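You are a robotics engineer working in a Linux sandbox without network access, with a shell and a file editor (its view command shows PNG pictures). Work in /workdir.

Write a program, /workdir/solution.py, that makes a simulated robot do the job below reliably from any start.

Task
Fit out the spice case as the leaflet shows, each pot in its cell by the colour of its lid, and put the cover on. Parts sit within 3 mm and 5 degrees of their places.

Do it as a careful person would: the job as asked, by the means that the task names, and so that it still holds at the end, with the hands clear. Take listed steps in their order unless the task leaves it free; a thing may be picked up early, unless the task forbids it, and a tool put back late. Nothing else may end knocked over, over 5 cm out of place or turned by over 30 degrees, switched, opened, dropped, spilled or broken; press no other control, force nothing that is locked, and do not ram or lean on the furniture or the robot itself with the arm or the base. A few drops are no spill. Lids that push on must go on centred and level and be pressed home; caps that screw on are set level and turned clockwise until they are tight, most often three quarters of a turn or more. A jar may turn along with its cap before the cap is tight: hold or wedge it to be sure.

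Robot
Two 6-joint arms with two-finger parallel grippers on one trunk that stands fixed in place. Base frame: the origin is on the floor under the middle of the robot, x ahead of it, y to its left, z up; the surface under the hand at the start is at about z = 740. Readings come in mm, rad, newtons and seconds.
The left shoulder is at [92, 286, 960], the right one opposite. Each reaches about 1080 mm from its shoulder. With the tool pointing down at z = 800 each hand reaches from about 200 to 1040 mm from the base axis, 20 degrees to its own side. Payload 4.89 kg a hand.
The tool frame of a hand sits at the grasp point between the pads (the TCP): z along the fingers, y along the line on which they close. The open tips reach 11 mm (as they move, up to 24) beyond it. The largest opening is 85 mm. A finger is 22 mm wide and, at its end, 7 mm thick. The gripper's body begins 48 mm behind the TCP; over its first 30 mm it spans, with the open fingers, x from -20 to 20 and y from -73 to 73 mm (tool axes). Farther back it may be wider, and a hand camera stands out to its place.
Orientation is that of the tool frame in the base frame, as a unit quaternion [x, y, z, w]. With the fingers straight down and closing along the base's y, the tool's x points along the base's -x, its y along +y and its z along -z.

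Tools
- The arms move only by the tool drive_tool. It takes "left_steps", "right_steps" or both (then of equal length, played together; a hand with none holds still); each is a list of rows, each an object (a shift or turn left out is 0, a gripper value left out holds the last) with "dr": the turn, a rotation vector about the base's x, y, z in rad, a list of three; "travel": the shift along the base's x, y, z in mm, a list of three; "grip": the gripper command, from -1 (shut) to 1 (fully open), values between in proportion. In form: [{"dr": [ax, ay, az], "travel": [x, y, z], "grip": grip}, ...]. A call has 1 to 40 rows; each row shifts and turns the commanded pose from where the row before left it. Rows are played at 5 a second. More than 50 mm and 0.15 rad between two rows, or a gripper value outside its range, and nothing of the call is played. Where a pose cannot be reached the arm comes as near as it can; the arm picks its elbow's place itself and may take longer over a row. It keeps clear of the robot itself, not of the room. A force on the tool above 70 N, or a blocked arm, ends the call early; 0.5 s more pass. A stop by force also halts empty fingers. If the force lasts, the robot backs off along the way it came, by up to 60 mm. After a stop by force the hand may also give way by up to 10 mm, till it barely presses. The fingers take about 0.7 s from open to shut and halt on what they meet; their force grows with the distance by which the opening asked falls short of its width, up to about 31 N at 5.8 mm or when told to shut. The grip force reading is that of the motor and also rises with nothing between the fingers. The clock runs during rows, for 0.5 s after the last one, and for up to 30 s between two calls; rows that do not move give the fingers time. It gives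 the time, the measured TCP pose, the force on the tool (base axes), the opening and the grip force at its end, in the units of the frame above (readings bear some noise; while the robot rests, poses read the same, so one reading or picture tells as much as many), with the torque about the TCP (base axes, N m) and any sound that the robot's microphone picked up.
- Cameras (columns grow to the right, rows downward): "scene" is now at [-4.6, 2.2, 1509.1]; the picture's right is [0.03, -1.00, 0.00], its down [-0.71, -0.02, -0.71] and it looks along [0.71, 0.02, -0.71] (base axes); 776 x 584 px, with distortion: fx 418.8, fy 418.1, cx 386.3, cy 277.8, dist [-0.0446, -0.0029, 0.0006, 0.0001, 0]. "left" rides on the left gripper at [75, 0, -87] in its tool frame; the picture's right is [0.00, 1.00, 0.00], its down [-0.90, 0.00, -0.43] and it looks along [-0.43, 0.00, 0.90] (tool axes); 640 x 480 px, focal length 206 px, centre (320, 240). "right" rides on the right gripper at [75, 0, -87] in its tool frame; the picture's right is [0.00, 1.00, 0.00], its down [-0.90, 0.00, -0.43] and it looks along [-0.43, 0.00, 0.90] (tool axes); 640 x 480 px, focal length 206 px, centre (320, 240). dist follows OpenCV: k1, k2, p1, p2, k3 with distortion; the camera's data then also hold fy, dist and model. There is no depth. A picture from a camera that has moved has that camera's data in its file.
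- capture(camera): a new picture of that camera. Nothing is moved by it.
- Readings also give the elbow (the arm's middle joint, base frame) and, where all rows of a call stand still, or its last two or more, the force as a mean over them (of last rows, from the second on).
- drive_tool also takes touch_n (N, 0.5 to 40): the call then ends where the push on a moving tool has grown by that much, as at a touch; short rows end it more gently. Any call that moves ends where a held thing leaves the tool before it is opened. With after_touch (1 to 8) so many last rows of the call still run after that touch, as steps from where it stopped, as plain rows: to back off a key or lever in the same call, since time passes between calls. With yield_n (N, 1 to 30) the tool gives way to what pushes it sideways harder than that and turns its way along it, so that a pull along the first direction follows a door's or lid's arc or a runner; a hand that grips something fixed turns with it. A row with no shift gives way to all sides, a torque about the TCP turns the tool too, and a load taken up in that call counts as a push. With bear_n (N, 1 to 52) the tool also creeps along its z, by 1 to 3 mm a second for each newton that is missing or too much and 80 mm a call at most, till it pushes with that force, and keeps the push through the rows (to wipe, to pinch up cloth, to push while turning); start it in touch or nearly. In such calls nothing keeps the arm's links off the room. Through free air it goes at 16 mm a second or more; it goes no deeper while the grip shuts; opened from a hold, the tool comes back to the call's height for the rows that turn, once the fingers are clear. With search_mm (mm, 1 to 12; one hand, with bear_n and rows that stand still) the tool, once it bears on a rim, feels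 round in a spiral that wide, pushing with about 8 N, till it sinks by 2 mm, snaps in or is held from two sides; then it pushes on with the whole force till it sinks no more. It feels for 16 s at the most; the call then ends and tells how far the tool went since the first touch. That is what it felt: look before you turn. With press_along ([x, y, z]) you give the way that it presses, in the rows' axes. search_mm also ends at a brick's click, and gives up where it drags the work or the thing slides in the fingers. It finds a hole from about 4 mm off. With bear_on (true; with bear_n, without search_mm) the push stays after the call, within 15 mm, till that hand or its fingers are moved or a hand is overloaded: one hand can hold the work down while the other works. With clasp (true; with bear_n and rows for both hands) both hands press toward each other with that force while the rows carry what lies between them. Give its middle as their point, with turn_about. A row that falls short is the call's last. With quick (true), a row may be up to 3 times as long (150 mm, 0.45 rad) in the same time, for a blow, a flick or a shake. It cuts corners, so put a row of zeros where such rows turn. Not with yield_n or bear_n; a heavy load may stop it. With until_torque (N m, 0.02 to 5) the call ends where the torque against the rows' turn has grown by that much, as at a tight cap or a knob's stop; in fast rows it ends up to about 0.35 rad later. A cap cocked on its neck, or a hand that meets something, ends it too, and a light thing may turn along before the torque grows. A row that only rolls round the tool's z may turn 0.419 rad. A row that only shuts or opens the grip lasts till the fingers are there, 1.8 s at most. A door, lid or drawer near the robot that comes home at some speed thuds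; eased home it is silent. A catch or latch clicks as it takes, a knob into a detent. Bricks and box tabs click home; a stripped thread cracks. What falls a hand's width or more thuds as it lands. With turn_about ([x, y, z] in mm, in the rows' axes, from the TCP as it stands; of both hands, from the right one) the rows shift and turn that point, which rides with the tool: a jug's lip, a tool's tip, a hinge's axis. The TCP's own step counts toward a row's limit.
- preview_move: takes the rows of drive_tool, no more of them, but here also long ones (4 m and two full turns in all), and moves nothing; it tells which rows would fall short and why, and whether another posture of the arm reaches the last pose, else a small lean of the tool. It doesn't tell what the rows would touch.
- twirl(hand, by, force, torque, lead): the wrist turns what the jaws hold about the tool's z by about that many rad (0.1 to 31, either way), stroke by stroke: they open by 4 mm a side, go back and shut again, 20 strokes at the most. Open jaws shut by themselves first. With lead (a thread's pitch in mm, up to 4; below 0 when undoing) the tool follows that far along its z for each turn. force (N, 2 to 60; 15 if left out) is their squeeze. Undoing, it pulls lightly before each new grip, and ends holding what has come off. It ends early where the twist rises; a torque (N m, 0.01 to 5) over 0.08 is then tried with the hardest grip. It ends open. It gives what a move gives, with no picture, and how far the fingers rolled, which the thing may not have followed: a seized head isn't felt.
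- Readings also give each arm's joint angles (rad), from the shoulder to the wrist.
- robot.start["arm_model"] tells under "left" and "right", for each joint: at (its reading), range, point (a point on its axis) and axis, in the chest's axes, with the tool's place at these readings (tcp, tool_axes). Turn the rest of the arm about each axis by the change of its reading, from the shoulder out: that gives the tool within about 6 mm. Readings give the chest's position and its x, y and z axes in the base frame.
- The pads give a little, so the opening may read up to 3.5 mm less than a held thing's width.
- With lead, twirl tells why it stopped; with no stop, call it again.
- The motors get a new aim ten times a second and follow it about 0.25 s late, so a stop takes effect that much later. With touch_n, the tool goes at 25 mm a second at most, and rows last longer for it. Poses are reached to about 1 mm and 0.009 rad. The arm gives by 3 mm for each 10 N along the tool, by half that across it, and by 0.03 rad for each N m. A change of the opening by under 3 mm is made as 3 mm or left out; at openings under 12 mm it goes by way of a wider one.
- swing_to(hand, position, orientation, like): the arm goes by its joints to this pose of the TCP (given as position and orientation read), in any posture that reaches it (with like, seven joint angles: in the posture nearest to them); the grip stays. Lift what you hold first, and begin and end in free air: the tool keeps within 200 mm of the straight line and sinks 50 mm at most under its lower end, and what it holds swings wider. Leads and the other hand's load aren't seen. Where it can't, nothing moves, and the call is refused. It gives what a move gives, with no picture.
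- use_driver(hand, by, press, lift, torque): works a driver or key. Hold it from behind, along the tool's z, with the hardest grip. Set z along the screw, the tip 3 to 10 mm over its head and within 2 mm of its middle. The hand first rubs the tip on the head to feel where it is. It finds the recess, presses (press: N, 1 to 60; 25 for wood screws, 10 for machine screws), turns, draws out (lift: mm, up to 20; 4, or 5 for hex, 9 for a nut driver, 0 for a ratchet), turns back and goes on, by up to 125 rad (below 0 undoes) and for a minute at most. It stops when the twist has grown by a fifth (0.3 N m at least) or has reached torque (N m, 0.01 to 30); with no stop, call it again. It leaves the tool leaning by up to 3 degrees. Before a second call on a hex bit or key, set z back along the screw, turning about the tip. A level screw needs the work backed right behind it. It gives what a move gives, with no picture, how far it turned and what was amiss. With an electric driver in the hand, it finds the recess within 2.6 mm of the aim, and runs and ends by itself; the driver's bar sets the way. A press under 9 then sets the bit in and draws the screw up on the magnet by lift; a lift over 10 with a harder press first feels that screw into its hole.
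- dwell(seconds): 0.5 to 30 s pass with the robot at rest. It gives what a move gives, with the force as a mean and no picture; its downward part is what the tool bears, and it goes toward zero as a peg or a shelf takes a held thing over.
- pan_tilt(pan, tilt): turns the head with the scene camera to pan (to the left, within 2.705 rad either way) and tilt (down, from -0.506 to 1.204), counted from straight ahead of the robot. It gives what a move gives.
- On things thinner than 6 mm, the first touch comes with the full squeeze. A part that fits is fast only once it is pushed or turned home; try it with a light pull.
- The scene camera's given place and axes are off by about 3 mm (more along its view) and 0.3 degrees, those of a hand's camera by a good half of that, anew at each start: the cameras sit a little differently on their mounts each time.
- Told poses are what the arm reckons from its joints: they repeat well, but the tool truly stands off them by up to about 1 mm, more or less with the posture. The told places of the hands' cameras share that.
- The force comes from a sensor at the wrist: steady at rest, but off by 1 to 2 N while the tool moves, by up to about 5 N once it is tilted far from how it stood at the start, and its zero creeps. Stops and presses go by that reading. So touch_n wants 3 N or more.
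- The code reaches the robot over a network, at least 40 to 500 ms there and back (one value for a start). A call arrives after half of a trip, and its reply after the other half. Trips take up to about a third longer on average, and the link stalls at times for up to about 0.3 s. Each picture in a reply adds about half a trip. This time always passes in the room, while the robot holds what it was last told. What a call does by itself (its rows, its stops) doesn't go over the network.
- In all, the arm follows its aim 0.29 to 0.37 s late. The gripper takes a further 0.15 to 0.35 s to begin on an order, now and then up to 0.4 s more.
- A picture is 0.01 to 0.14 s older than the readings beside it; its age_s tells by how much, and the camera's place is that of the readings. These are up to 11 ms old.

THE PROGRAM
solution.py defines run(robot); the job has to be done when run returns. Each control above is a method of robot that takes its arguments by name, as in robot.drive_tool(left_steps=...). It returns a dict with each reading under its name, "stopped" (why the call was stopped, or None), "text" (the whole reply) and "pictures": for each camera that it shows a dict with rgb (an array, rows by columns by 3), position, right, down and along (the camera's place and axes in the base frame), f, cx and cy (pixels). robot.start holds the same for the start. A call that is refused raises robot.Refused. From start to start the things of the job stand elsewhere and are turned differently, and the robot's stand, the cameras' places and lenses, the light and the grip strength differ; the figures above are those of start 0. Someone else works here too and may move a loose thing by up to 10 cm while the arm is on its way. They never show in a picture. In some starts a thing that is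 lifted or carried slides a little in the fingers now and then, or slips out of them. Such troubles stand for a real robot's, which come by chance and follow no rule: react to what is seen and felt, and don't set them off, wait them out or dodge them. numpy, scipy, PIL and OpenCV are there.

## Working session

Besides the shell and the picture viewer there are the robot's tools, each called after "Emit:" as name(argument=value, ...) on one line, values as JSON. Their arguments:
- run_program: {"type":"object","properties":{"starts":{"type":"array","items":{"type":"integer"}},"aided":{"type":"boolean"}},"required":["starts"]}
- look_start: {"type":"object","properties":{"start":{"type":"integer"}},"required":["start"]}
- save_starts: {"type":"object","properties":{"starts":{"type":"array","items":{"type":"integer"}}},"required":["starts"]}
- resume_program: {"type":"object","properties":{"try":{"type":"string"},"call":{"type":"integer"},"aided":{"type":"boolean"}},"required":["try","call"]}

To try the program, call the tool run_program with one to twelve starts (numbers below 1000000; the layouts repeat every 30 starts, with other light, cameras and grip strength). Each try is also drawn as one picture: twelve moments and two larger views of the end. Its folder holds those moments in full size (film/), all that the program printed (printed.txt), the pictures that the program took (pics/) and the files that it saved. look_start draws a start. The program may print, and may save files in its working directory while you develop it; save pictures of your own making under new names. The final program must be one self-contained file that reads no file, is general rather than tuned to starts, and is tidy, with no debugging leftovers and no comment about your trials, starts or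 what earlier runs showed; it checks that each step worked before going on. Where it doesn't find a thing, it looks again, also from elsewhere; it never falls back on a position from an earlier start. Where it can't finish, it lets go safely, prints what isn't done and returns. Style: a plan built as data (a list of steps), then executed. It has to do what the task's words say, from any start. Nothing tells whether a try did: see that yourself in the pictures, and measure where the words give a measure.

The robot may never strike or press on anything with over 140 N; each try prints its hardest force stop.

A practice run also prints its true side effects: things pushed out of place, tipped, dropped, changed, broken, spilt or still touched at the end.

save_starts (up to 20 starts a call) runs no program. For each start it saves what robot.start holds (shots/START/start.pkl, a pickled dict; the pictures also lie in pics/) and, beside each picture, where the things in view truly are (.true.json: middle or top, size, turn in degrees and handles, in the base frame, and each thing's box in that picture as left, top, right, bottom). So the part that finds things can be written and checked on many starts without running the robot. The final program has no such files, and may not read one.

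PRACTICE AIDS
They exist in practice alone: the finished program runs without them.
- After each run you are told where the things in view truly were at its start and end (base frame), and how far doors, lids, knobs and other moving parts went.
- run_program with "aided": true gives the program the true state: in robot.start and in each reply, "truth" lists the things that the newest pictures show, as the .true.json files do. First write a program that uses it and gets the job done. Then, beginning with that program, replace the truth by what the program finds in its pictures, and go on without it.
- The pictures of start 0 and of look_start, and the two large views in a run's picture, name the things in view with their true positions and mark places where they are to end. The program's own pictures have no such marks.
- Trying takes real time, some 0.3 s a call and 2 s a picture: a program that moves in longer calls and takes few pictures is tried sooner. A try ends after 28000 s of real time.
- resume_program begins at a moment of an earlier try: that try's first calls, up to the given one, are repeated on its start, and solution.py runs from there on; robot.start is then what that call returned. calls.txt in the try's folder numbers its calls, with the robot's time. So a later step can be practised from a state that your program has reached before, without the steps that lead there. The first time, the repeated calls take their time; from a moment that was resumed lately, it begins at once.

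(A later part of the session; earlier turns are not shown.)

View /tmp/m.png

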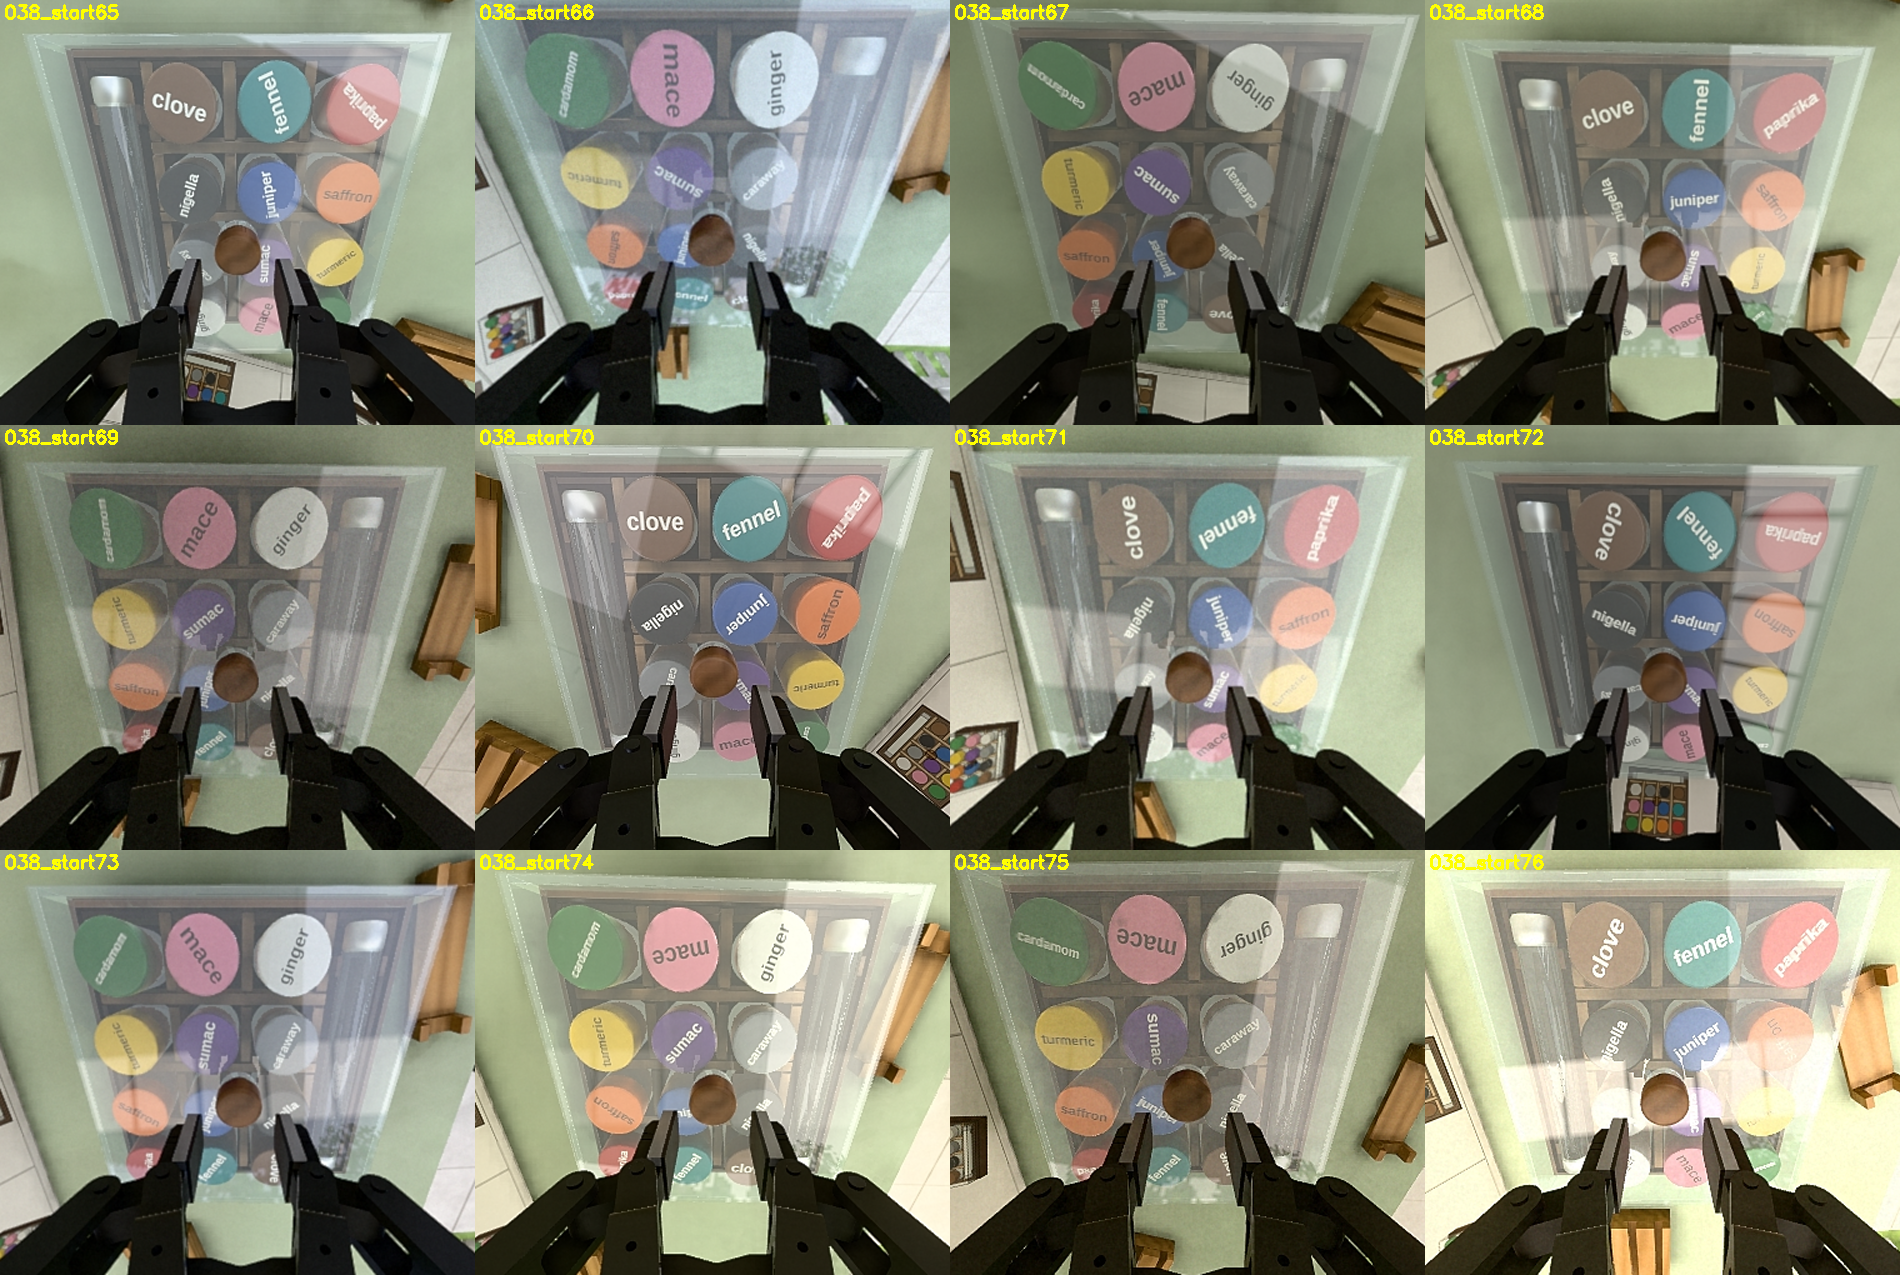

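Emit:
run_program(starts=[77,78,79,90,91,92,93,94,95,96,97,98], aided=true)

```text
start 77: the program ran to its end; ended at 1068 s after 558 calls; force stops 0; side effects: none; picture: runs/039_start77/film.png
truly, at the start (base frame, mm): spice case middle [811.0, -165.0, 766.0], turned -94.0 degrees; long divider middle [850.0, 108.0, 776.0], turned -110.0 degrees; long divider middle [880.0, 97.0, 776.0], turned -110.0 degrees; long divider middle [910.0, 87.0, 776.0], turned -110.0 degrees; short divider middle [595.0, -384.0, 776.0], turned -127.0 degrees; short divider middle [620.0, -403.0, 776.0], turned -127.0 degrees; short divider middle [646.0, -422.0, 776.0], turned -127.0 degrees; paprika pot middle [734.0, 165.0, 773.0], turned -108.0 degrees; saffron pot middle [812.0, 280.0, 773.0], turned 43.0 degrees; turmeric pot middle [559.0, 136.0, 773.0], turned -81.0 degrees; cardamom pot middle [721.0, 454.0, 773.0], turned -167.0 degrees; fennel pot middle [566.0, 287.0, 773.0], turned -143.0 degrees; juniper pot middle [705.0, 6.0, 773.0], turned -103.0 degrees; sumac pot middle [655.0, 271.0, 773.0], turned 169.0 degrees; mace pot middle [669.0, 373.0, 773.0], turned -168.0 degrees; clove pot middle [635.0, 43.0, 773.0], turned 57.0 degrees
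truly, at the end (base frame, mm): spice case middle [811.0, -165.0, 766.0], turned -94.0 degrees; long divider middle [859.0, -169.0, 766.0], turned -94.0 degrees; long divider middle [806.0, -165.0, 766.0], turned 86.0 degrees; long divider middle [753.0, -161.0, 766.0], turned 86.0 degrees; short divider middle [834.0, -113.0, 766.0], turned -4.0 degrees; short divider middle [830.0, -167.0, 766.0], turned -4.0 degrees; short divider middle [826.0, -219.0, 766.0], turned -4.0 degrees; paprika pot middle [891.0, -90.0, 781.0], turned -97.0 degrees; saffron pot middle [887.0, -144.0, 781.0], turned 40.0 degrees; turmeric pot middle [884.0, -196.0, 781.0], turned -85.0 degrees; cardamom pot middle [880.0, -250.0, 781.0], turned 174.0 degrees; fennel pot middle [838.0, -87.0, 781.0], turned -147.0 degrees; juniper pot middle [835.0, -140.0, 781.0], turned -94.0 degrees; sumac pot middle [830.0, -193.0, 781.0], turned 165.0 degrees; mace pot middle [827.0, -245.0, 781.0], turned 173.0 degrees; clove pot middle [785.0, -82.0, 781.0], turned 23.0 degrees

start 78: the program ran to its end; ended at 956 s after 478 calls; force stops 0; side effects: none; picture: runs/039_start78/film.png
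truly, at the start (base frame, mm): spice case middle [712.0, -72.0, 766.0], turned -105.0 degrees; long divider middle [808.0, 245.0, 776.0], turned -84.0 degrees; long divider middle [840.0, 248.0, 776.0], turned -84.0 degrees; long divider middle [871.0, 252.0, 776.0], turned -84.0 degrees; short divider middle [580.0, -375.0, 776.0], turned -104.0 degrees; short divider middle [611.0, -383.0, 776.0], turned -104.0 degrees; short divider middle [642.0, -391.0, 776.0], turned -104.0 degrees; paprika pot middle [742.0, 227.0, 773.0], turned 93.0 degrees; saffron pot middle [745.0, 452.0, 773.0], turned -25.0 degrees; turmeric pot middle [518.0, 197.0, 773.0], turned 1.0 degrees; cardamom pot middle [508.0, 360.0, 773.0], turned -26.0 degrees; fennel pot middle [525.0, 286.0, 773.0], turned 33.0 degrees; juniper pot middle [592.0, 111.0, 773.0], turned -90.0 degrees; sumac pot middle [633.0, 336.0, 773.0], turned -95.0 degrees; mace pot middle [576.0, 459.0, 773.0], turned -131.0 degrees; clove pot middle [507.0, 121.0, 773.0], turned 60.0 degrees
truly, at the end (base frame, mm): spice case middle [712.0, -72.0, 766.0], turned -105.0 degrees; long divider middle [759.0, -85.0, 766.0], turned -105.0 degrees; long divider middle [707.0, -71.0, 766.0], turned -105.0 degrees; long divider middle [656.0, -57.0, 766.0], turned -105.0 degrees; short divider middle [745.0, -26.0, 766.0], turned -15.0 degrees; short divider middle [731.0, -77.0, 766.0], turned -15.0 degrees; short divider middle [717.0, -128.0, 766.0], turned -15.0 degrees; paprika pot middle [806.0, -15.0, 781.0], turned 33.0 degrees; saffron pot middle [791.0, -66.0, 781.0], turned -101.0 degrees; turmeric pot middle [777.0, -117.0, 781.0], turned -15.0 degrees; cardamom pot middle [763.0, -168.0, 781.0],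 turned -41.0 degrees; fennel pot middle [754.0, -1.0, 781.0], turned 18.0 degrees; juniper pot middle [740.0, -53.0, 781.0], turned -90.0 degrees; sumac pot middle [726.0, -103.0, 781.0], turned -156.0 degrees; mace pot middle [713.0, -155.0, 781.0], turned 153.0 degrees; clove pot middle [703.0, 13.0, 781.0], turned 45.0 degrees

start 79: the program ran to its end; ended at 1084 s after 566 calls; force stops 0; side effects: none; picture: runs/039_start79/film.png
truly, at the start (base frame, mm): spice case middle [777.0, -140.0, 766.0], turned -97.0 degrees; long divider middle [809.0, 159.0, 776.0], turned -92.0 degrees; long divider middle [841.0, 158.0, 776.0], turned -92.0 degrees; long divider middle [873.0, 157.0, 776.0], turned -92.0 degrees; short divider middle [529.0, -340.0, 776.0], turned -75.0 degrees; short divider middle [559.0, -332.0, 776.0], turned -75.0 degrees; short divider middle [590.0, -324.0, 776.0], turned -75.0 degrees; paprika pot middle [691.0, 164.0, 773.0], turned -81.0 degrees; saffron pot middle [749.0, 357.0, 773.0], turned 155.0 degrees; turmeric pot middle [545.0, 160.0, 773.0], turned -90.0 degrees; cardamom pot middle [535.0, 354.0, 773.0], turned -15.0 degrees; fennel pot middle [549.0, 234.0, 773.0], turned -95.0 degrees; juniper pot middle [617.0, 68.0, 773.0], turned -68.0 degrees; sumac pot middle [624.0, 271.0, 773.0], turned -80.0 degrees; mace pot middle [619.0, 408.0, 773.0], turned -113.0 degrees; clove pot middle [543.0, 39.0, 773.0], turned -167.0 degrees
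truly, at the end (base frame, mm): spice case middle [778.0, -140.0, 766.0], turned -97.0 degrees; long divider middle [825.0, -145.0, 766.0], turned 83.0 degrees; long divider middle [772.0, -139.0, 766.0], turned -97.0 degrees; long divider middle [720.0, -133.0, 766.0], turned -97.0 degrees; short divider middle [802.0, -89.0, 766.0], turned -7.0 degrees; short divider middle [797.0, -142.0, 766.0], turned -7.0 degrees; short divider middle [790.0, -194.0, 766.0], turned -7.0 degrees; paprika pot middle [861.0, -69.0, 781.0], turned -73.0 degrees; saffron pot middle [855.0, -122.0, 781.0], turned 147.0 degrees; turmeric pot middle [848.0, -174.0, 781.0], turned -97.0 degrees; cardamom pot middle [842.0, -227.0, 781.0], turned -24.0 degrees; fennel pot middle [808.0, -63.0, 781.0], turned -98.0 degrees; juniper pot middle [802.0, -115.0, 781.0], turned -60.0 degrees; sumac pot middle [796.0, -169.0, 781.0], turned -83.0 degrees; mace pot middle [790.0, -221.0, 781.0], turned -134.0 degrees; clove pot middle [755.0, -56.0, 781.0], turned -155.0 degrees

start 90: the program ran to its end; ended at 1193 s after 526 calls; force stops 0; side effects: none; picture: runs/039_start90/film.png
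truly, at the start (base frame, mm): spice case middle [785.0, 26.0, 766.0], turned 175.0 degrees; long divider middle [853.0, 312.0, 776.0], turned -98.0 degrees; long divider middle [885.0, 308.0, 776.0], turned -98.0 degrees; long divider middle [917.0, 303.0, 776.0], turned -98.0 degrees; short divider middle [563.0, -172.0, 776.0], turned -92.0 degrees; short divider middle [595.0, -173.0, 776.0], turned -92.0 degrees; short divider middle [627.0, -175.0, 776.0], turned -92.0 degrees; paprika pot middle [752.0, 317.0, 773.0], turned 96.0 degrees; saffron pot middle [794.0, 547.0, 773.0], turned 108.0 degrees; turmeric pot middle [571.0, 307.0, 773.0], turned -81.0 degrees; cardamom pot middle [659.0, 547.0, 773.0], turned 85.0 degrees; fennel pot middle [588.0, 378.0, 773.0], turned 11.0 degrees; juniper pot middle [680.0, 213.0, 773.0], turned -81.0 degrees; sumac pot middle [668.0, 384.0, 773.0], turned -132.0 degrees; mace pot middle [676.0, 467.0, 773.0], turned -115.0 degrees; clove pot middle [580.0, 223.0, 773.0], turned -53.0 degrees
truly, at the end (base frame, mm): spice case middle [785.0, 26.0, 766.0], turned 175.0 degrees; long divider middle [781.0, -22.0, 766.0], turned 175.0 degrees; long divider middle [786.0, 31.0, 766.0], turned 175.0 degrees; long divider middle [791.0, 84.0, 766.0], turned 175.0 degrees; short divider middle [836.0, 2.0, 766.0], turned -95.0 degrees; short divider middle [783.0, 7.0, 766.0], turned -95.0 degrees; short divider middle [731.0, 12.0, 766.0], turned -95.0 degrees; paprika pot middle [857.0, -55.0, 781.0], turned 46.0 degrees; saffron pot middle [805.0, -50.0, 781.0], turned 43.0 degrees; turmeric pot middle [752.0, -46.0, 781.0], turned -146.0 degrees; cardamom pot middle [699.0, -41.0, 781.0], turned 4.0 degrees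; fennel pot middle [862.0, -3.0, 781.0], turned -55.0 degrees; juniper pot middle [810.0, 3.0, 781.0], turned -72.0 degrees; sumac pot middle [757.0, 6.0, 781.0], turned 163.0 degrees; mace pot middle [704.0, 11.0, 781.0], turned 179.0 degrees; clove pot middle [867.0, 49.0, 781.0], turned -103.0 degrees

start 91: the program ran to its end; ended at 875 s after 469 calls; force stops 0; side effects: none; picture: runs/039_start91/film.png
truly, at the start (base frame, mm): spice case middle [676.0, -155.0, 766.0], turned -86.0 degrees; long divider middle [763.0, 135.0, 776.0], turned -86.0 degrees; long divider middle [795.0, 138.0, 776.0], turned -86.0 degrees; long divider middle [827.0, 140.0, 776.0], turned -86.0 degrees; short divider middle [470.0, -468.0, 776.0], turned -87.0 degrees; short divider middle [502.0, -466.0, 776.0], turned -87.0 degrees; short divider middle [534.0, -464.0, 776.0], turned -87.0 degrees; paprika pot middle [696.0, 149.0, 773.0], turned 82.0 degrees; saffron pot middle [631.0, 351.0, 773.0], turned -150.0 degrees; turmeric pot middle [469.0, 120.0, 773.0], turned -114.0 degrees; cardamom pot middle [455.0, 282.0, 773.0], turned 2.0 degrees; fennel pot middle [463.0, 195.0, 773.0], turned -86.0 degrees; juniper pot middle [537.0, 17.0, 773.0], turned -179.0 degrees; sumac pot middle [558.0, 198.0, 773.0], turned -98.0 degrees; mace pot middle [533.0, 310.0, 773.0], turned -129.0 degrees; clove pot middle [446.0, 12.0, 773.0], turned 15.0 degrees
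truly, at the end (base frame, mm): spice case middle [676.0, -155.0, 766.0], turned -86.0 degrees; long divider middle [723.0, -151.0, 766.0], turned -86.0 degrees; long divider middle [671.0, -155.0, 766.0], turned -86.0 degrees; long divider middle [617.0, -159.0, 766.0], turned -86.0 degrees; short divider middle [691.0, -100.0, 766.0], turned 4.0 degrees; short divider middle [695.0, -153.0, 766.0], turned 4.0 degrees; short divider middle [699.0, -206.0, 766.0], turned 4.0 degrees; paprika pot middle [744.0, -70.0, 781.0], turned 56.0 degrees; saffron pot middle [748.0, -123.0, 781.0], turned 170.0 degrees; turmeric pot middle [752.0, -175.0, 781.0], turned -109.0 degrees; cardamom pot middle [756.0, -228.0, 781.0], turned 5.0 degrees; fennel pot middle [691.0, -73.0, 781.0], turned -112.0 degrees; juniper pot middle [695.0, -127.0, 781.0], turned 170.0 degrees; sumac pot middle [699.0, -180.0, 781.0], turned -124.0 degrees; mace pot middle [703.0, -232.0, 781.0], turned -124.0 degrees; clove pot middle [638.0, -78.0, 781.0], turned 4.0 degrees

start 92: the program ran to its end; ended at 1054 s after 504 calls; force stops 0; side effects: none; picture: runs/039_start92/film.png
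truly, at the start (base frame, mm): spice case middle [634.0, -86.0, 766.0], turned 159.0 degrees; long divider middle [699.0, 190.0, 776.0], turned -72.0 degrees; long divider middle [729.0, 200.0, 776.0], turned -72.0 degrees; long divider middle [759.0, 210.0, 776.0], turned -72.0 degrees; short divider middle [433.0, -311.0, 776.0], turned -112.0 degrees; short divider middle [463.0, -324.0, 776.0], turned -112.0 degrees; short divider middle [493.0, -336.0, 776.0], turned -112.0 degrees; paprika pot middle [605.0, 211.0, 773.0], turned -177.0 degrees; saffron pot middle [731.0, 457.0, 773.0], turned 40.0 degrees; turmeric pot middle [445.0, 234.0, 773.0], turned -122.0 degrees; cardamom pot middle [609.0, 426.0, 773.0], turned -73.0 degrees; fennel pot middle [419.0, 337.0, 773.0], turned 21.0 degrees; juniper pot middle [510.0, 113.0, 773.0], turned -104.0 degrees; sumac pot middle [520.0, 285.0, 773.0], turned -90.0 degrees; mace pot middle [515.0, 349.0, 773.0], turned -107.0 degrees; clove pot middle [429.0, 141.0, 773.0], turned -119.0 degrees
truly, at the end (base frame, mm): spice case middle [634.0, -86.0, 766.0], turned 159.0 degrees; long divider middle [618.0, -130.0, 766.0], turned -21.0 degrees; long divider middle [637.0, -81.0, 766.0], turned -21.0 degrees; long divider middle [656.0, -31.0, 766.0], turned -21.0 degrees; short divider middle [677.0, -122.0, 766.0], turned -111.0 degrees; short divider middle [628.0, -103.0, 766.0], turned -111.0 degrees; short divider middle [579.0, -84.0, 766.0], turned -111.0 degrees; paprika pot middle [682.0, -184.0, 781.0], turned 162.0 degrees; saffron pot middle [632.0, -165.0, 781.0], turned -41.0 degrees; turmeric pot middle [583.0, -144.0, 781.0], turned -144.0 degrees; cardamom pot middle [534.0, -126.0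, 781.0], turned -155.0 degrees; fennel pot middle [700.0, -134.0, 781.0], turned -62.0 degrees; juniper pot middle [653.0, -115.0, 781.0], turned -125.0 degrees; sumac pot middle [604.0, -95.0, 781.0], turned -128.0 degrees; mace pot middle [553.0, -77.0, 781.0], turned 173.0 degrees; clove pot middle [721.0, -84.0, 781.0], turned -140.0 degrees

start 93: the program ran to its end; ended at 1080 s after 558 calls; force stops 0; side effects: none; picture: runs/039_start93/film.png
truly, at the start (base frame, mm): spice case middle [779.0, -140.0, 766.0], turned -100.0 degrees; long divider middle [855.0, 158.0, 776.0], turned -102.0 degrees; long divider middle [886.0, 151.0, 776.0], turned -102.0 degrees; long divider middle [917.0, 144.0, 776.0], turned -102.0 degrees; short divider middle [566.0, -410.0, 776.0], turned -93.0 degrees; short divider middle [598.0, -412.0, 776.0], turned -93.0 degrees; short divider middle [630.0, -414.0, 776.0], turned -93.0 degrees; paprika pot middle [788.0, 142.0, 773.0], turned -171.0 degrees; saffron pot middle [940.0, 339.0, 773.0], turned -129.0 degrees; turmeric pot middle [568.0, 147.0, 773.0], turned -91.0 degrees; cardamom pot middle [631.0, 337.0, 773.0], turned -170.0 degrees; fennel pot middle [605.0, 228.0, 773.0], turned 76.0 degrees; juniper pot middle [690.0, 78.0, 773.0], turned -102.0 degrees; sumac pot middle [680.0, 266.0, 773.0], turned -92.0 degrees; mace pot middle [762.0, 365.0, 773.0], turned -146.0 degrees; clove pot middle [598.0, 64.0, 773.0], turned -67.0 degrees
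truly, at the end (base frame, mm): spice case middle [779.0, -140.0, 766.0], turned -100.0 degrees; long divider middle [826.0, -148.0, 766.0], turned 80.0 degrees; long divider middle [774.0, -139.0, 766.0], turned 80.0 degrees; long divider middle [722.0, -130.0, 766.0], turned 80.0 degrees; short divider middle [807.0, -91.0, 766.0], turned -10.0 degrees; short divider middle [798.0, -143.0, 766.0], turned -10.0 degrees; short divider middle [789.0, -196.0, 766.0], turned -10.0 degrees; paprika pot middle [866.0, -74.0, 781.0], turned -167.0 degrees; saffron pot middle [857.0, -126.0, 781.0], turned -154.0 degrees; turmeric pot middle [848.0, -178.0, 781.0], turned -101.0 degrees; cardamom pot middle [839.0, -231.0, 781.0], turned 164.0 degrees; fennel pot middle [814.0, -64.0, 781.0], turned 65.0 degrees; juniper pot middle [805.0, -117.0, 781.0], turned -98.0 degrees; sumac pot middle [796.0, -169.0, 781.0], turned -102.0 degrees; mace pot middle [786.0, -222.0, 781.0], turned 162.0 degrees; clove pot middle [761.0, -56.0, 781.0], turned -63.0 degrees

start 94: the program ran to its end; ended at 940 s after 505 calls; force stops 0; side effects: none; picture: runs/039_start94/film.png
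truly, at the start (base frame, mm): spice case middle [807.0, -152.0, 766.0], turned 99.0 degrees; long divider middle [832.0, 103.0, 776.0], turned -82.0 degrees; long divider middle [863.0, 108.0, 776.0], turned -82.0 degrees; long divider middle [895.0, 113.0, 776.0], turned -82.0 degrees; short divider middle [589.0, -485.0, 776.0], turned -100.0 degrees; short divider middle [620.0, -491.0, 776.0], turned -100.0 degrees; short divider middle [652.0, -496.0, 776.0], turned -100.0 degrees; paprika pot middle [761.0, 88.0, 773.0], turned -127.0 degrees; saffron pot middle [773.0, 294.0, 773.0], turned -77.0 degrees; turmeric pot middle [592.0, 114.0, 773.0], turned -88.0 degrees; cardamom pot middle [584.0, 325.0, 773.0], turned 14.0 degrees; fennel pot middle [573.0, 216.0, 773.0], turned -84.0 degrees; juniper pot middle [652.0, 26.0, 773.0], turned -8.0 degrees; sumac pot middle [661.0, 216.0, 773.0], turned -82.0 degrees; mace pot middle [669.0, 299.0, 773.0], turned 130.0 degrees; clove pot middle [556.0, -4.0, 773.0], turned 84.0 degrees
truly, at the end (base frame, mm): spice case middle [808.0, -152.0, 766.0], turned 99.0 degrees; long divider middle [761.0, -160.0, 766.0], turned -81.0 degrees; long divider middle [813.0, -152.0, 766.0], turned -81.0 degrees; long divider middle [865.0, -143.0, 766.0], turned -81.0 degrees; short divider middle [798.0, -208.0, 766.0], turned -171.0 degrees; short divider middle [789.0, -156.0, 766.0], turned -171.0 degrees; short divider middle [781.0, -103.0, 766.0], turned -171.0 degrees; paprika pot middle [748.0, -243.0, 781.0], turned 168.0 degrees; saffron pot middle [739.0, -191.0, 781.0], turned -113.0 degrees; turmeric pot middle [730.0, -138.0, 781.0], turned -108.0 degrees; cardamom pot middle [722.0, -87.0, 781.0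], turned -23.0 degrees; fennel pot middle [800.0, -234.0, 781.0], turned -164.0 degrees; juniper pot middle [791.0, -182.0, 781.0], turned -74.0 degrees; sumac pot middle [783.0, -129.0, 781.0], turned -73.0 degrees; mace pot middle [774.0, -78.0, 781.0], turned 94.0 degrees; clove pot middle [852.0, -225.0, 781.0], turned 18.0 degrees

start 95: the program ran to its end; ended at 1467 s after 659 calls; force stops 0; side effects: none; picture: runs/039_start95/film.png
truly, at the start (base frame, mm): spice case middle [848.0, -110.0, 766.0], turned 22.0 degrees; long divider middle [926.0, 188.0, 776.0], turned -89.0 degrees; long divider middle [958.0, 188.0, 776.0], turned -89.0 degrees; long divider middle [990.0, 189.0, 776.0], turned -89.0 degrees; short divider middle [692.0, -424.0, 776.0], turned -88.0 degrees; short divider middle [724.0, -423.0, 776.0], turned -88.0 degrees; short divider middle [756.0, -422.0, 776.0], turned -88.0 degrees; paprika pot middle [836.0, 157.0, 773.0], turned -100.0 degrees; saffron pot middle [829.0, 329.0, 773.0], turned 129.0 degrees; turmeric pot middle [618.0, 142.0, 773.0], turned -153.0 degrees; cardamom pot middle [622.0, 332.0, 773.0], turned 91.0 degrees; fennel pot middle [619.0, 242.0, 773.0], turned -68.0 degrees; juniper pot middle [694.0, 74.0, 773.0], turned -94.0 degrees; sumac pot middle [710.0, 252.0, 773.0], turned -91.0 degrees; mace pot middle [748.0, 397.0, 773.0], turned -77.0 degrees; clove pot middle [625.0, 58.0, 773.0], turned -20.0 degrees
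truly, at the end (base frame, mm): spice case middle [848.0, -110.0, 766.0], turned 22.0 degrees; long divider middle [831.0, -66.0, 766.0], turned 22.0 degrees; long divider middle [850.0, -116.0, 766.0], turned -158.0 degrees; long divider middle [870.0, -165.0, 766.0], turned 22.0 degrees; short divider middle [792.0, -113.0, 766.0], turned 112.0 degrees; short divider middle [841.0, -93.0, 766.0], turned 112.0 degrees; short divider middle [890.0, -74.0, 766.0], turned 112.0 degrees; paprika pot middle [748.0, -71.0, 781.0], turned -108.0 degrees; saffron pot middle [797.0, -52.0, 781.0], turned 106.0 degrees; turmeric pot middle [846.0, -32.0, 781.0], turned 154.0 degrees; cardamom pot middle [895.0, -13.0, 781.0], turned 68.0 degrees; fennel pot middle [766.0, -120.0, 781.0], turned -136.0 degrees; juniper pot middle [816.0, -101.0, 781.0], turned -147.0 degrees; sumac pot middle [865.0, -81.0, 781.0], turned -158.0 degrees; mace pot middle [914.0, -61.0, 781.0], turned -154.0 degrees; clove pot middle [786.0, -169.0, 781.0], turned -72.0 degrees

start 96: the program ran to its end; ended at 922 s after 481 calls; force stops 0; side effects: none; picture: runs/039_start96/film.png
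truly, at the start (base frame, mm): spice case middle [823.0, -11.0, 766.0], turned -89.0 degrees; long divider middle [866.0, 258.0, 776.0], turned -91.0 degrees; long divider middle [898.0, 257.0, 776.0], turned -91.0 degrees; long divider middle [930.0, 256.0, 776.0], turned -91.0 degrees; short divider middle [672.0, -332.0, 776.0], turned -94.0 degrees; short divider middle [704.0, -334.0, 776.0], turned -94.0 degrees; short divider middle [736.0, -337.0, 776.0], turned -94.0 degrees; paprika pot middle [796.0, 278.0, 773.0], turned -135.0 degrees; saffron pot middle [792.0, 522.0, 773.0], turned 131.0 degrees; turmeric pot middle [636.0, 284.0, 773.0], turned -10.0 degrees; cardamom pot middle [615.0, 495.0, 773.0], turned -104.0 degrees; fennel pot middle [640.0, 355.0, 773.0], turned -146.0 degrees; juniper pot middle [714.0, 185.0, 773.0], turned -77.0 degrees; sumac pot middle [712.0, 361.0, 773.0], turned 13.0 degrees; mace pot middle [694.0, 473.0, 773.0], turned 148.0 degrees; clove pot middle [642.0, 151.0, 773.0], turned -170.0 degrees
truly, at the end (base frame, mm): spice case middle [823.0, -11.0, 766.0], turned -89.0 degrees; long divider middle [871.0, -9.0, 766.0], turned 91.0 degrees; long divider middle [818.0, -11.0, 766.0], turned -89.0 degrees; long divider middle [764.0, -13.0, 766.0], turned -89.0 degrees; short divider middle [841.0, 42.0, 766.0], turned 2.0 degrees; short divider middle [841.0, -10.0, 766.0], turned 2.0 degrees; short divider middle [843.0, -63.0, 766.0], turned 2.0 degrees; paprika pot middle [895.0, 70.0, 781.0], turned -178.0 degrees; saffron pot middle [896.0, 18.0, 781.0], turned 73.0 degrees; turmeric pot middle [898.0, -35.0, 781.0], turned -8.0 degrees; cardamom pot middle [899.0, -88.0, 781.0], turned -118.0 degrees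; fennel pot middle [842.0, 68.0, 781.0], turned 167.0 degrees; juniper pot middle [844.0, 16.0, 781.0], turned -75.0 degrees; sumac pot middle [845.0, -37.0, 781.0], turned -31.0 degrees; mace pot middle [846.0, -91.0, 781.0], turned 89.0 degrees; clove pot middle [789.0, 68.0, 781.0], turned -153.0 degrees

start 97: the program ran to its end; ended at 1484 s after 735 calls; force stops 0; side effects: none; picture: runs/039_start97/film.png
truly, at the start (base frame, mm): spice case middle [775.0, -60.0, 766.0], turned -159.0 degrees; long divider middle [805.0, 223.0, 776.0], turned -89.0 degrees; long divider middle [837.0, 224.0, 776.0], turned -89.0 degrees; long divider middle [869.0, 225.0, 776.0], turned -89.0 degrees; short divider middle [612.0, -412.0, 776.0], turned -80.0 degrees; short divider middle [644.0, -407.0, 776.0], turned -80.0 degrees; short divider middle [676.0, -401.0, 776.0], turned -80.0 degrees; paprika pot middle [730.0, 218.0, 773.0], turned -91.0 degrees; saffron pot middle [852.0, 398.0, 773.0], turned 145.0 degrees; turmeric pot middle [575.0, 227.0, 773.0], turned 99.0 degrees; cardamom pot middle [607.0, 380.0, 773.0], turned -65.0 degrees; fennel pot middle [584.0, 308.0, 773.0], turned 87.0 degrees; juniper pot middle [675.0, 123.0, 773.0], turned -83.0 degrees; sumac pot middle [664.0, 308.0, 773.0], turned -87.0 degrees; mace pot middle [763.0, 401.0, 773.0], turned -8.0 degrees; clove pot middle [598.0, 138.0, 773.0], turned -64.0 degrees
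truly, at the end (base frame, mm): spice case middle [825.0, -106.0, 766.0], turned -159.0 degrees; long divider middle [842.0, -150.0, 766.0], turned 21.0 degrees; long divider middle [823.0, -101.0, 766.0], turned 21.0 degrees; long divider middle [804.0, -51.0, 766.0], turned 21.0 degrees; short divider middle [881.0, -105.0, 766.0], turned -69.0 degrees; short divider middle [832.0, -124.0, 766.0], turned -69.0 degrees; short divider middle [782.0, -142.0, 766.0], turned -69.0 degrees; paprika pot middle [926.0, -146.0, 781.0], turned -159.0 degrees; saffron pot middle [877.0, -166.0, 781.0], turned 61.0 degrees; turmeric pot middle [827.0, -185.0, 781.0], turned 30.0 degrees; cardamom pot middle [779.0, -204.0, 781.0], turned -89.0 degrees; fennel pot middle [907.0, -97.0, 781.0], turned 13.0 degrees; juniper pot middle [857.0, -116.0, 781.0], turned -138.0 degrees; sumac pot middle [808.0, -136.0, 781.0], turned -105.0 degrees; mace pot middle [759.0, -155.0, 781.0], turned -47.0 degrees; clove pot middle [887.0, -48.0, 781.0], turned -119.0 degrees

start 98: the program ran to its end; ended at 1120 s after 555 calls; force stops 0; side effects: none; picture: runs/039_start98/film.png
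truly, at the start (base frame, mm): spice case middle [823.0, -191.0, 766.0], turned 87.0 degrees; long divider middle [905.0, 121.0, 776.0], turned -69.0 degrees; long divider middle [935.0, 132.0, 776.0], turned -69.0 degrees; long divider middle [965.0, 144.0, 776.0], turned -69.0 degrees; short divider middle [641.0, -396.0, 776.0], turned -108.0 degrees; short divider middle [671.0, -406.0, 776.0], turned -108.0 degrees; short divider middle [702.0, -416.0, 776.0], turned -108.0 degrees; paprika pot middle [800.0, 169.0, 773.0], turned -139.0 degrees; saffron pot middle [824.0, 366.0, 773.0], turned -167.0 degrees; turmeric pot middle [616.0, 129.0, 773.0], turned -107.0 degrees; cardamom pot middle [625.0, 295.0, 773.0], turned 94.0 degrees; fennel pot middle [629.0, 196.0, 773.0], turned -92.0 degrees; juniper pot middle [788.0, 16.0, 773.0], turned 156.0 degrees; sumac pot middle [804.0, 298.0, 773.0], turned 168.0 degrees; mace pot middle [749.0, 410.0, 773.0], turned -86.0 degrees; clove pot middle [693.0, 91.0, 773.0], turned -176.0 degrees
truly, at the end (base frame, mm): spice case middle [823.0, -191.0, 766.0], turned 87.0 degrees; long divider middle [776.0, -188.0, 766.0], turned -93.0 degrees; long divider middle [829.0, -191.0, 766.0], turned 87.0 degrees; long divider middle [882.0, -194.0, 766.0], turned 87.0 degrees; short divider middle [802.0, -243.0, 766.0], turned 177.0 degrees; short divider middle [805.0, -190.0, 766.0], turned 177.0 degrees; short divider middle [807.0, -137.0, 766.0], turned 177.0 degrees; paprika pot middle [746.0, -266.0, 781.0], turned -142.0 degrees; saffron pot middle [748.0, -214.0, 781.0], turned 130.0 degrees; turmeric pot middle [751.0, -160.0, 781.0], turned -100.0 degrees; cardamom pot middle [754.0, -108.0, 781.0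], turned 46.0 degrees; fennel pot middle [799.0, -269.0, 781.0], turned -95.0 degrees; juniper pot middle [801.0, -216.0, 781.0], turned -177.0 degrees; sumac pot middle [804.0, -163.0, 781.0], turned 75.0 degrees; mace pot middle [806.0, -112.0, 781.0], turned -149.0 degrees; clove pot middle [852.0, -272.0, 781.0], turned -164.0 degrees
```

```bash
cd /workdir && python3 sum.py 39 | grep -E '^==|Trouble|SKIP|END|Not done|BAD|TEXT|FALLEN|felt to|cover ' | cut -c1-190
```

```text
== 039_start77
c537 cover  R gap-0.2 seat[-1.8 0.4 -0.4|0.1 0.0 s0.92]
  c558 END real 1272 cpu 49 seated 20 [c558 p129 t1068] EN
== 039_start78
c458 cover  R c467 held[-3.8 0.1 0.7|-0.4 0.1] gap0.3 seat[-0.9 -0.8 -0.2|0.1 -0.1 s0.71]
  c478 END real 1143 cpu 46 seated 20 [c478 p119 t956] END
== 039_start79
  c391 TEXT ['stopped in row 9 (right hand): the held thing left the tool; the commanded pose is now the measured one']  
  c Trouble with the purple pot: the purple pot slipped out of the fingers.  
c549 cover  R gap-0.1 seat[-2.0 -0.5 -0.7|0.3 0.0 s0.80]
  c566 END real 1289 cpu 60 seated 20 [c566 p146 t1084] EN
== 039_start90
c507 cover  R c516 held[-3.6 0.1 0.5|-0.6 -0.1] gap-0.0 seat[-0.5 0.4 -0.5|-0.0 -0.0 s0.92]
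  c526 END real 1388 cpu 50 seated 20 [c526 p135 t1192] EN
== 039_start91
c446 cover  R MOVED R c457 held[-3.7 -0.3 0.3|-0.2 -0.0] gap0.1 seat[-0.6 -0.7 -0.1|-0.0 -0.0 s0.79]
  c469 END real 1070 cpu 45 seated 20 [c469 p120 t874] END
== 039_start92
  c343 TEXT ['stopped in row 6 (left hand): the held thing left the tool; the commanded pose is now the measured one']  
  c Trouble with the pink pot: the pink pot slipped out of the fingers.  
c484 cover  R c493 held[-0.7 0.1 -4.2|-1.2 0.3] gap0.4 seat[-2.0 0.7 -0.1|0.0 0.0 s0.83]
  c504 END real 1234 cpu 64 seated 20 [c504 p131 t1054] EN
== 039_start93
c536 cover  R gap-0.3 seat[-2.1 -0.1 -0.5|0.1 0.1 s0.88]
  c558 END real 1256 cpu 49 seated 20 [c558 p133 t1080] EN
== 039_start94
c486 cover  R c494 held[-3.5 0.1 0.6|-0.0 0.0] gap0.2 seat[-0.1 0.6 -0.4|-0.1 0.0 s0.78]
  c505 END real 1139 cpu 56 seated 20 [c505 p131 t940] END
== 039_start95
  c Trouble with the pink pot: the fingers did not get hold of it.  
c640 cover  R c648 held[-3.3 -0.4 3.0|-0.4 0.1] gap0.0 seat[-0.8 0.5 -0.2|-0.0 0.0 s0.83]
  c659 END real 1695 cpu 69 seated 20 [c659 p164 t1467] EN
== 039_start96
c451 cover  R(tilt -10,0) gap4.2 c470 held[-1.6 -0.3 0.3|-0.1 -2.1] gap0.8 seat[-0.7 -0.6 0.0|0.1 0.1 s0.89]
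  c481 END real 1122 cpu 60 seated 20 [c481 p122 t922] END
== 039_start97
  c Trouble with the long divider: the views of the case do not agree.  
  c71 TEXT ['stopped in row 6 (right hand): the held thing left the tool; the commanded pose is now the measured one']  
  c Trouble with the long divider: the long divider slipped out of the fingers.  
  c296 TEXT ['stopped in row 5 (left hand): the held thing left the tool; the commanded pose is now the measured one']  
  c Trouble with the orange pot: the orange pot slipped out of the fingers.  
  c368 TEXT ['stopped in row 9 (left hand): the held thing left the tool; the commanded pose is now the measured one']  
  c Trouble with the green pot: the green pot slipped out of the fingers.  
  c390 FALLEN green pot (616.61 335.81 740.00 | -70.36 0.0 0.0) None  
  c Trouble with the green pot: something is in the way where the green pot was to stand.  
  c Trouble with the green pot: there is no room to set the green pot down.  
  c Trouble with the green pot: there is no room to set the green pot down.  
  c515 FALLEN green pot (749.61 49.79 740.00 | -135.45 0.0 0.0) None  
c715 cover  R c723 held[-3.5 -0.5 2.3|-0.4 0.2] gap-0.4 seat[-0.9 0.1 -0.5|0.0 -0.1 s0.87]
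  c735 END real 1688 cpu 127 seated 20 [c735 p172 t1484] EN
== 039_start98
  c Trouble with the yellow pot: the fingers did not get hold of it.  
c536 cover  R gap0.6 seat[-1.3 -0.5 -0.2|-0.1 0.0 s0.85]
  c555 END real 1323 cpu 79 seated 20 [c555 p139 t1120] EN
```

```bash
cd /workdir && awk -F'[c ]' '$2>=390 && $2<=560' runs/039_start97/printed.txt | grep -vE 'case change| pot \(.*\) \[0\.[0-9]+\]$|tube|cover|cpu' | cut -c1-150 | awk '!/! set_down something/' | head -60
```

```text
[c390 p114 t780] STRAYS green pot [606. 379.] 0.38 (605.52 366.89 761.17 | -80.18 89.2 -9.8) [0.38, 0.18, 0.18, 0.18]
[c390 p114 t780]     FALLEN green pot (616.61 335.81 740.00 | -70.36 0.0 0.0) None
[c390 p114 t780] STEP green pot (79.50 74.00 8.00 | 0.00 0.0 0.0)
[c390 p114 t780]   pick left cost -15.4 (0.00 0.00 25.08 | 90.00 0.0 0.0) 0.0 0.0
[c392 p115 t786]   confirm green pot (615.38 335.05 739.97 | -70.16 -0.0 -0.0) moved (0.31 -1.41 -0.03 | 0.20 -0.0 -0.0) []
[c395 p115 t793]   picked True 66.0 28.4
[c396 p115 t796]   set down (766.03 52.93 740.00 | -165.00 0.0 0.0)
[c401 p115 t808]   lowered () (0.01 -0.18 5.57 | -0.05 -0.1 0.2) [ 0.04 -0.63  0.3 ] [ 0.11  0.1  -0.01]
[c401 p115 t808]   ! carry_out something is in the way where the green pot was to stand sup 0.86
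[c401 p115 t808]   set down (662.03 -171.07 740.00 | -75.00 0.0 0.0)
[c406 p115 t821]   lowered () (0.38 0.12 5.37 | -0.07 0.0 -0.1) [-0.13 -0.48  0.6 ] [ 0.07 -0.02 -0.02]
[c406 p115 t821]   set down (658.03 -175.07 740.00 | -90.00 0.0 0.0)
[c411 p115 t832]   lowered () (0.13 0.01 5.37 | 0.23 0.0 -0.1) [-0.7  0.1  0.2] [ 0.  -0.1  0. ]
[c411 p115 t832]   set down (654.03 -179.07 740.00 | -105.00 0.0 0.0)
[c416 p115 t842]   lowered () (0.28 0.19 5.37 | 0.07 -0.0 -0.1) [-0.26 -0.17  1.  ] [ 0.06 -0.03 -0.02]
[c416 p115 t842]   set down (654.03 -183.07 740.00 | -120.00 0.0 0.0)
[c421 p115 t852]   lowered () (0.36 -0.00 5.37 | -0.02 -0.0 -0.1) [ 0.46 -1.    1.3 ] [0.1  0.05 0.  ]
[c421 p115 t852]   set down (666.03 12.93 740.00 | -150.00 0.0 0.0)
[c426 p115 t864]   lowered () (0.34 -0.44 5.27 | -0.16 -0.0 0.2) [-0.   -0.81  0.8 ] [0.11 0.02 0.  ]
[c426 p115 t864]   set down (678.03 28.93 740.00 | -75.00 0.0 0.0)
[c431 p115 t876]   lowered () (0.18 -0.19 5.27 | -0.07 -0.0 0.2) [-0.23 -0.46  0.7 ] [ 0.04 -0.04 -0.01]
[c431 p115 t876]   set down (766.03 52.93 740.00 | -165.00 0.0 0.0)
[c436 p115 t889]   lowered () (0.30 -0.16 5.47 | 0.11 0.0 -0.0) [ 0.04 -0.63  0.8 ] [ 0.05 -0.01 -0.01]
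[c436 p115 t889]   set down (662.03 -171.07 740.00 | -75.00 0.0 0.0)
[c441 p115 t902]   lowered () (-0.22 -0.14 5.17 | -0.07 -0.0 0.1) [-0.42 -0.41  0.4 ] [ 0.08 -0.03 -0.03]
[c441 p115 t902]   set down (658.03 -175.07 740.00 | -90.00 0.0 0.0)
[c446 p115 t912]   lowered () (-0.02 -0.29 5.27 | 0.23 0.1 0.1) [-0.2 -0.4  1.6] [ 0.01 -0.06 -0.01]
[c446 p115 t912]   set down (654.03 -179.07 740.00 | -105.00 0.0 0.0)
[c451 p115 t922]   lowered () (0.01 -0.08 5.27 | 0.07 0.1 0.1) [-0.17  0.26  0.2 ] [-0.01 -0.   -0.01]
[c451 p115 t922]   set down (654.03 -183.07 740.00 | -120.00 0.0 0.0)
[c456 p115 t933]   lowered () (-0.17 0.28 5.17 | -0.27 0.1 0.1) [-0.72 -0.76  0.9 ] [ 0.04 -0.09 -0.02]
[c456 p115 t933]   set down (666.03 -175.07 740.00 | -60.00 0.0 0.0)
[c461 p115 t944]   lowered () (-0.01 -0.22 5.17 | -0.34 0.1 -0.1) [-2.02 -0.1   1.3 ] [ 0.02 -0.25 -0.01]
[c461 p115 t944]   set down (766.03 52.93 740.00 | -165.00 0.0 0.0)
[c466 p115 t958]   lowered () (-0.41 0.40 5.27 | 0.21 0.1 -0.1) [ 0.7 -0.5  0.5] [ 0.05  0.13 -0.01]
[c466 p115 t958]   set down (766.03 52.93 740.00 | -150.00 0.0 0.0)
[c471 p115 t968]   lowered () (-0.14 -0.06 5.37 | -0.00 0.1 -0.1) [-0.25 -0.43  1.4 ] [ 0.1  -0.01 -0.01]
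[c471 p115 t968]   set down (726.03 36.93 740.00 | -165.00 0.0 0.0)
[c476 p115 t979]   lowered () (-0.30 0.20 5.27 | 0.11 0.2 0.0) [ 0.81 -0.84  1.8 ] [0.12 0.1  0.  ]
[c476 p115 t979]   set down (726.03 36.93 740.00 | -150.00 0.0 0.0)
[c481 p115 t989]   lowered () (-0.21 0.21 5.37 | -0.10 0.1 -0.1) [-0.32 -0.16 -0.1 ] [-0.02  0.01  0.01]
[c481 p115 t989]   set down (758.03 56.93 740.00 | 180.00 0.0 0.0)
[c486 p115 t1000]   lowered () (-0.37 -0.05 5.17 | 0.08 0.0 -0.2) [ 0.9 -0.2  1.1] [-0.01  0.11  0.  ]
[c486 p115 t1000]   set down (746.03 52.93 740.00 | -135.00 0.0 0.0)
[c491 p115 t1012]   lowered () (0.07 0.18 4.87 | -0.28 0.1 -0.0) [ 0.42 -0.28  1.9 ] [-0.01  0.04 -0.01]
[c496 p116 t1023]       TRUTH cardamom pot [748.  50. 761.] -45.0 tilt 90
[c515 p125 t1068] STRAYS green pot [746.  53.] 0.47 (773.12 72.93 759.95 | -142.72 88.7 -7.3) [0.45, 0.43, 0.3, 0.29]
[c515 p125 t1068]     FALLEN green pot (749.61 49.79 740.00 | -135.45 0.0 0.0) None
[c515 p125 t1068] STEP green pot (79.50 74.00 8.00 | 0.00 0.0 0.0)
[c515 p125 t1068]   pick right cost -4.1 (31.08 0.00 33.25 | 180.00 -30.0 0.0) 0.0 0.0
[c521 p126 t1085]   picked True 42.0 29.2
[c522 p126 t1088]   set down (662.03 -175.07 740.00 | 120.00 0.0 0.0)
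[c524 p127 t1092]   held change (0.00 -0.24 1.68 | -0.00 0.8 -0.1) sup 0.62 0.74 42.0 at (662.16 -173.17 837.05 | 119.82 0.7 0.1)
[c527 p127 t1099]   lowered () (1.75 -1.14 0.38 | -0.17 -0.1 0.2) [-3.03  0.94  0.  ] [-0.1  -0.14  0.12]
[c530 p127 t1108]   pick right cost 0.1 (0.00 0.00 65.15 | 0.00 0.0 0.0) 255 135
[c535 p128 t1117]   picked True 42.3 28.4
[c538 p129 t1122]   held change (-0.49 -0.10 -0.05 | -0.00 0.0 -0.1) sup 0.84 0.85 42.0 at (778.59 -202.57 835.78 | -23.70 -0.5 0.1)
[c541 p130 t1125]   held change (0.01 0.09 -0.03 | 0.00 0.0 0.1) sup 0.80 0.81 42.0 at (777.96 -202.27 791.86 | -23.70 -0.5 0.2)
[c544 p130 t1130]   lined 3 (-0.29 0.63 -0.22 | 0.39 -0.5 0.2) [ 0.3 -0.1 -0.8] [ 0.01  0.05 -0.01]
[c545 p130 t1134]   lowered () (0.52 0.78 0.68 | 0.39 -0.5 0.2) [ 0.69 -0.57  1.2 ] [0.06 0.06 0.  ]
```

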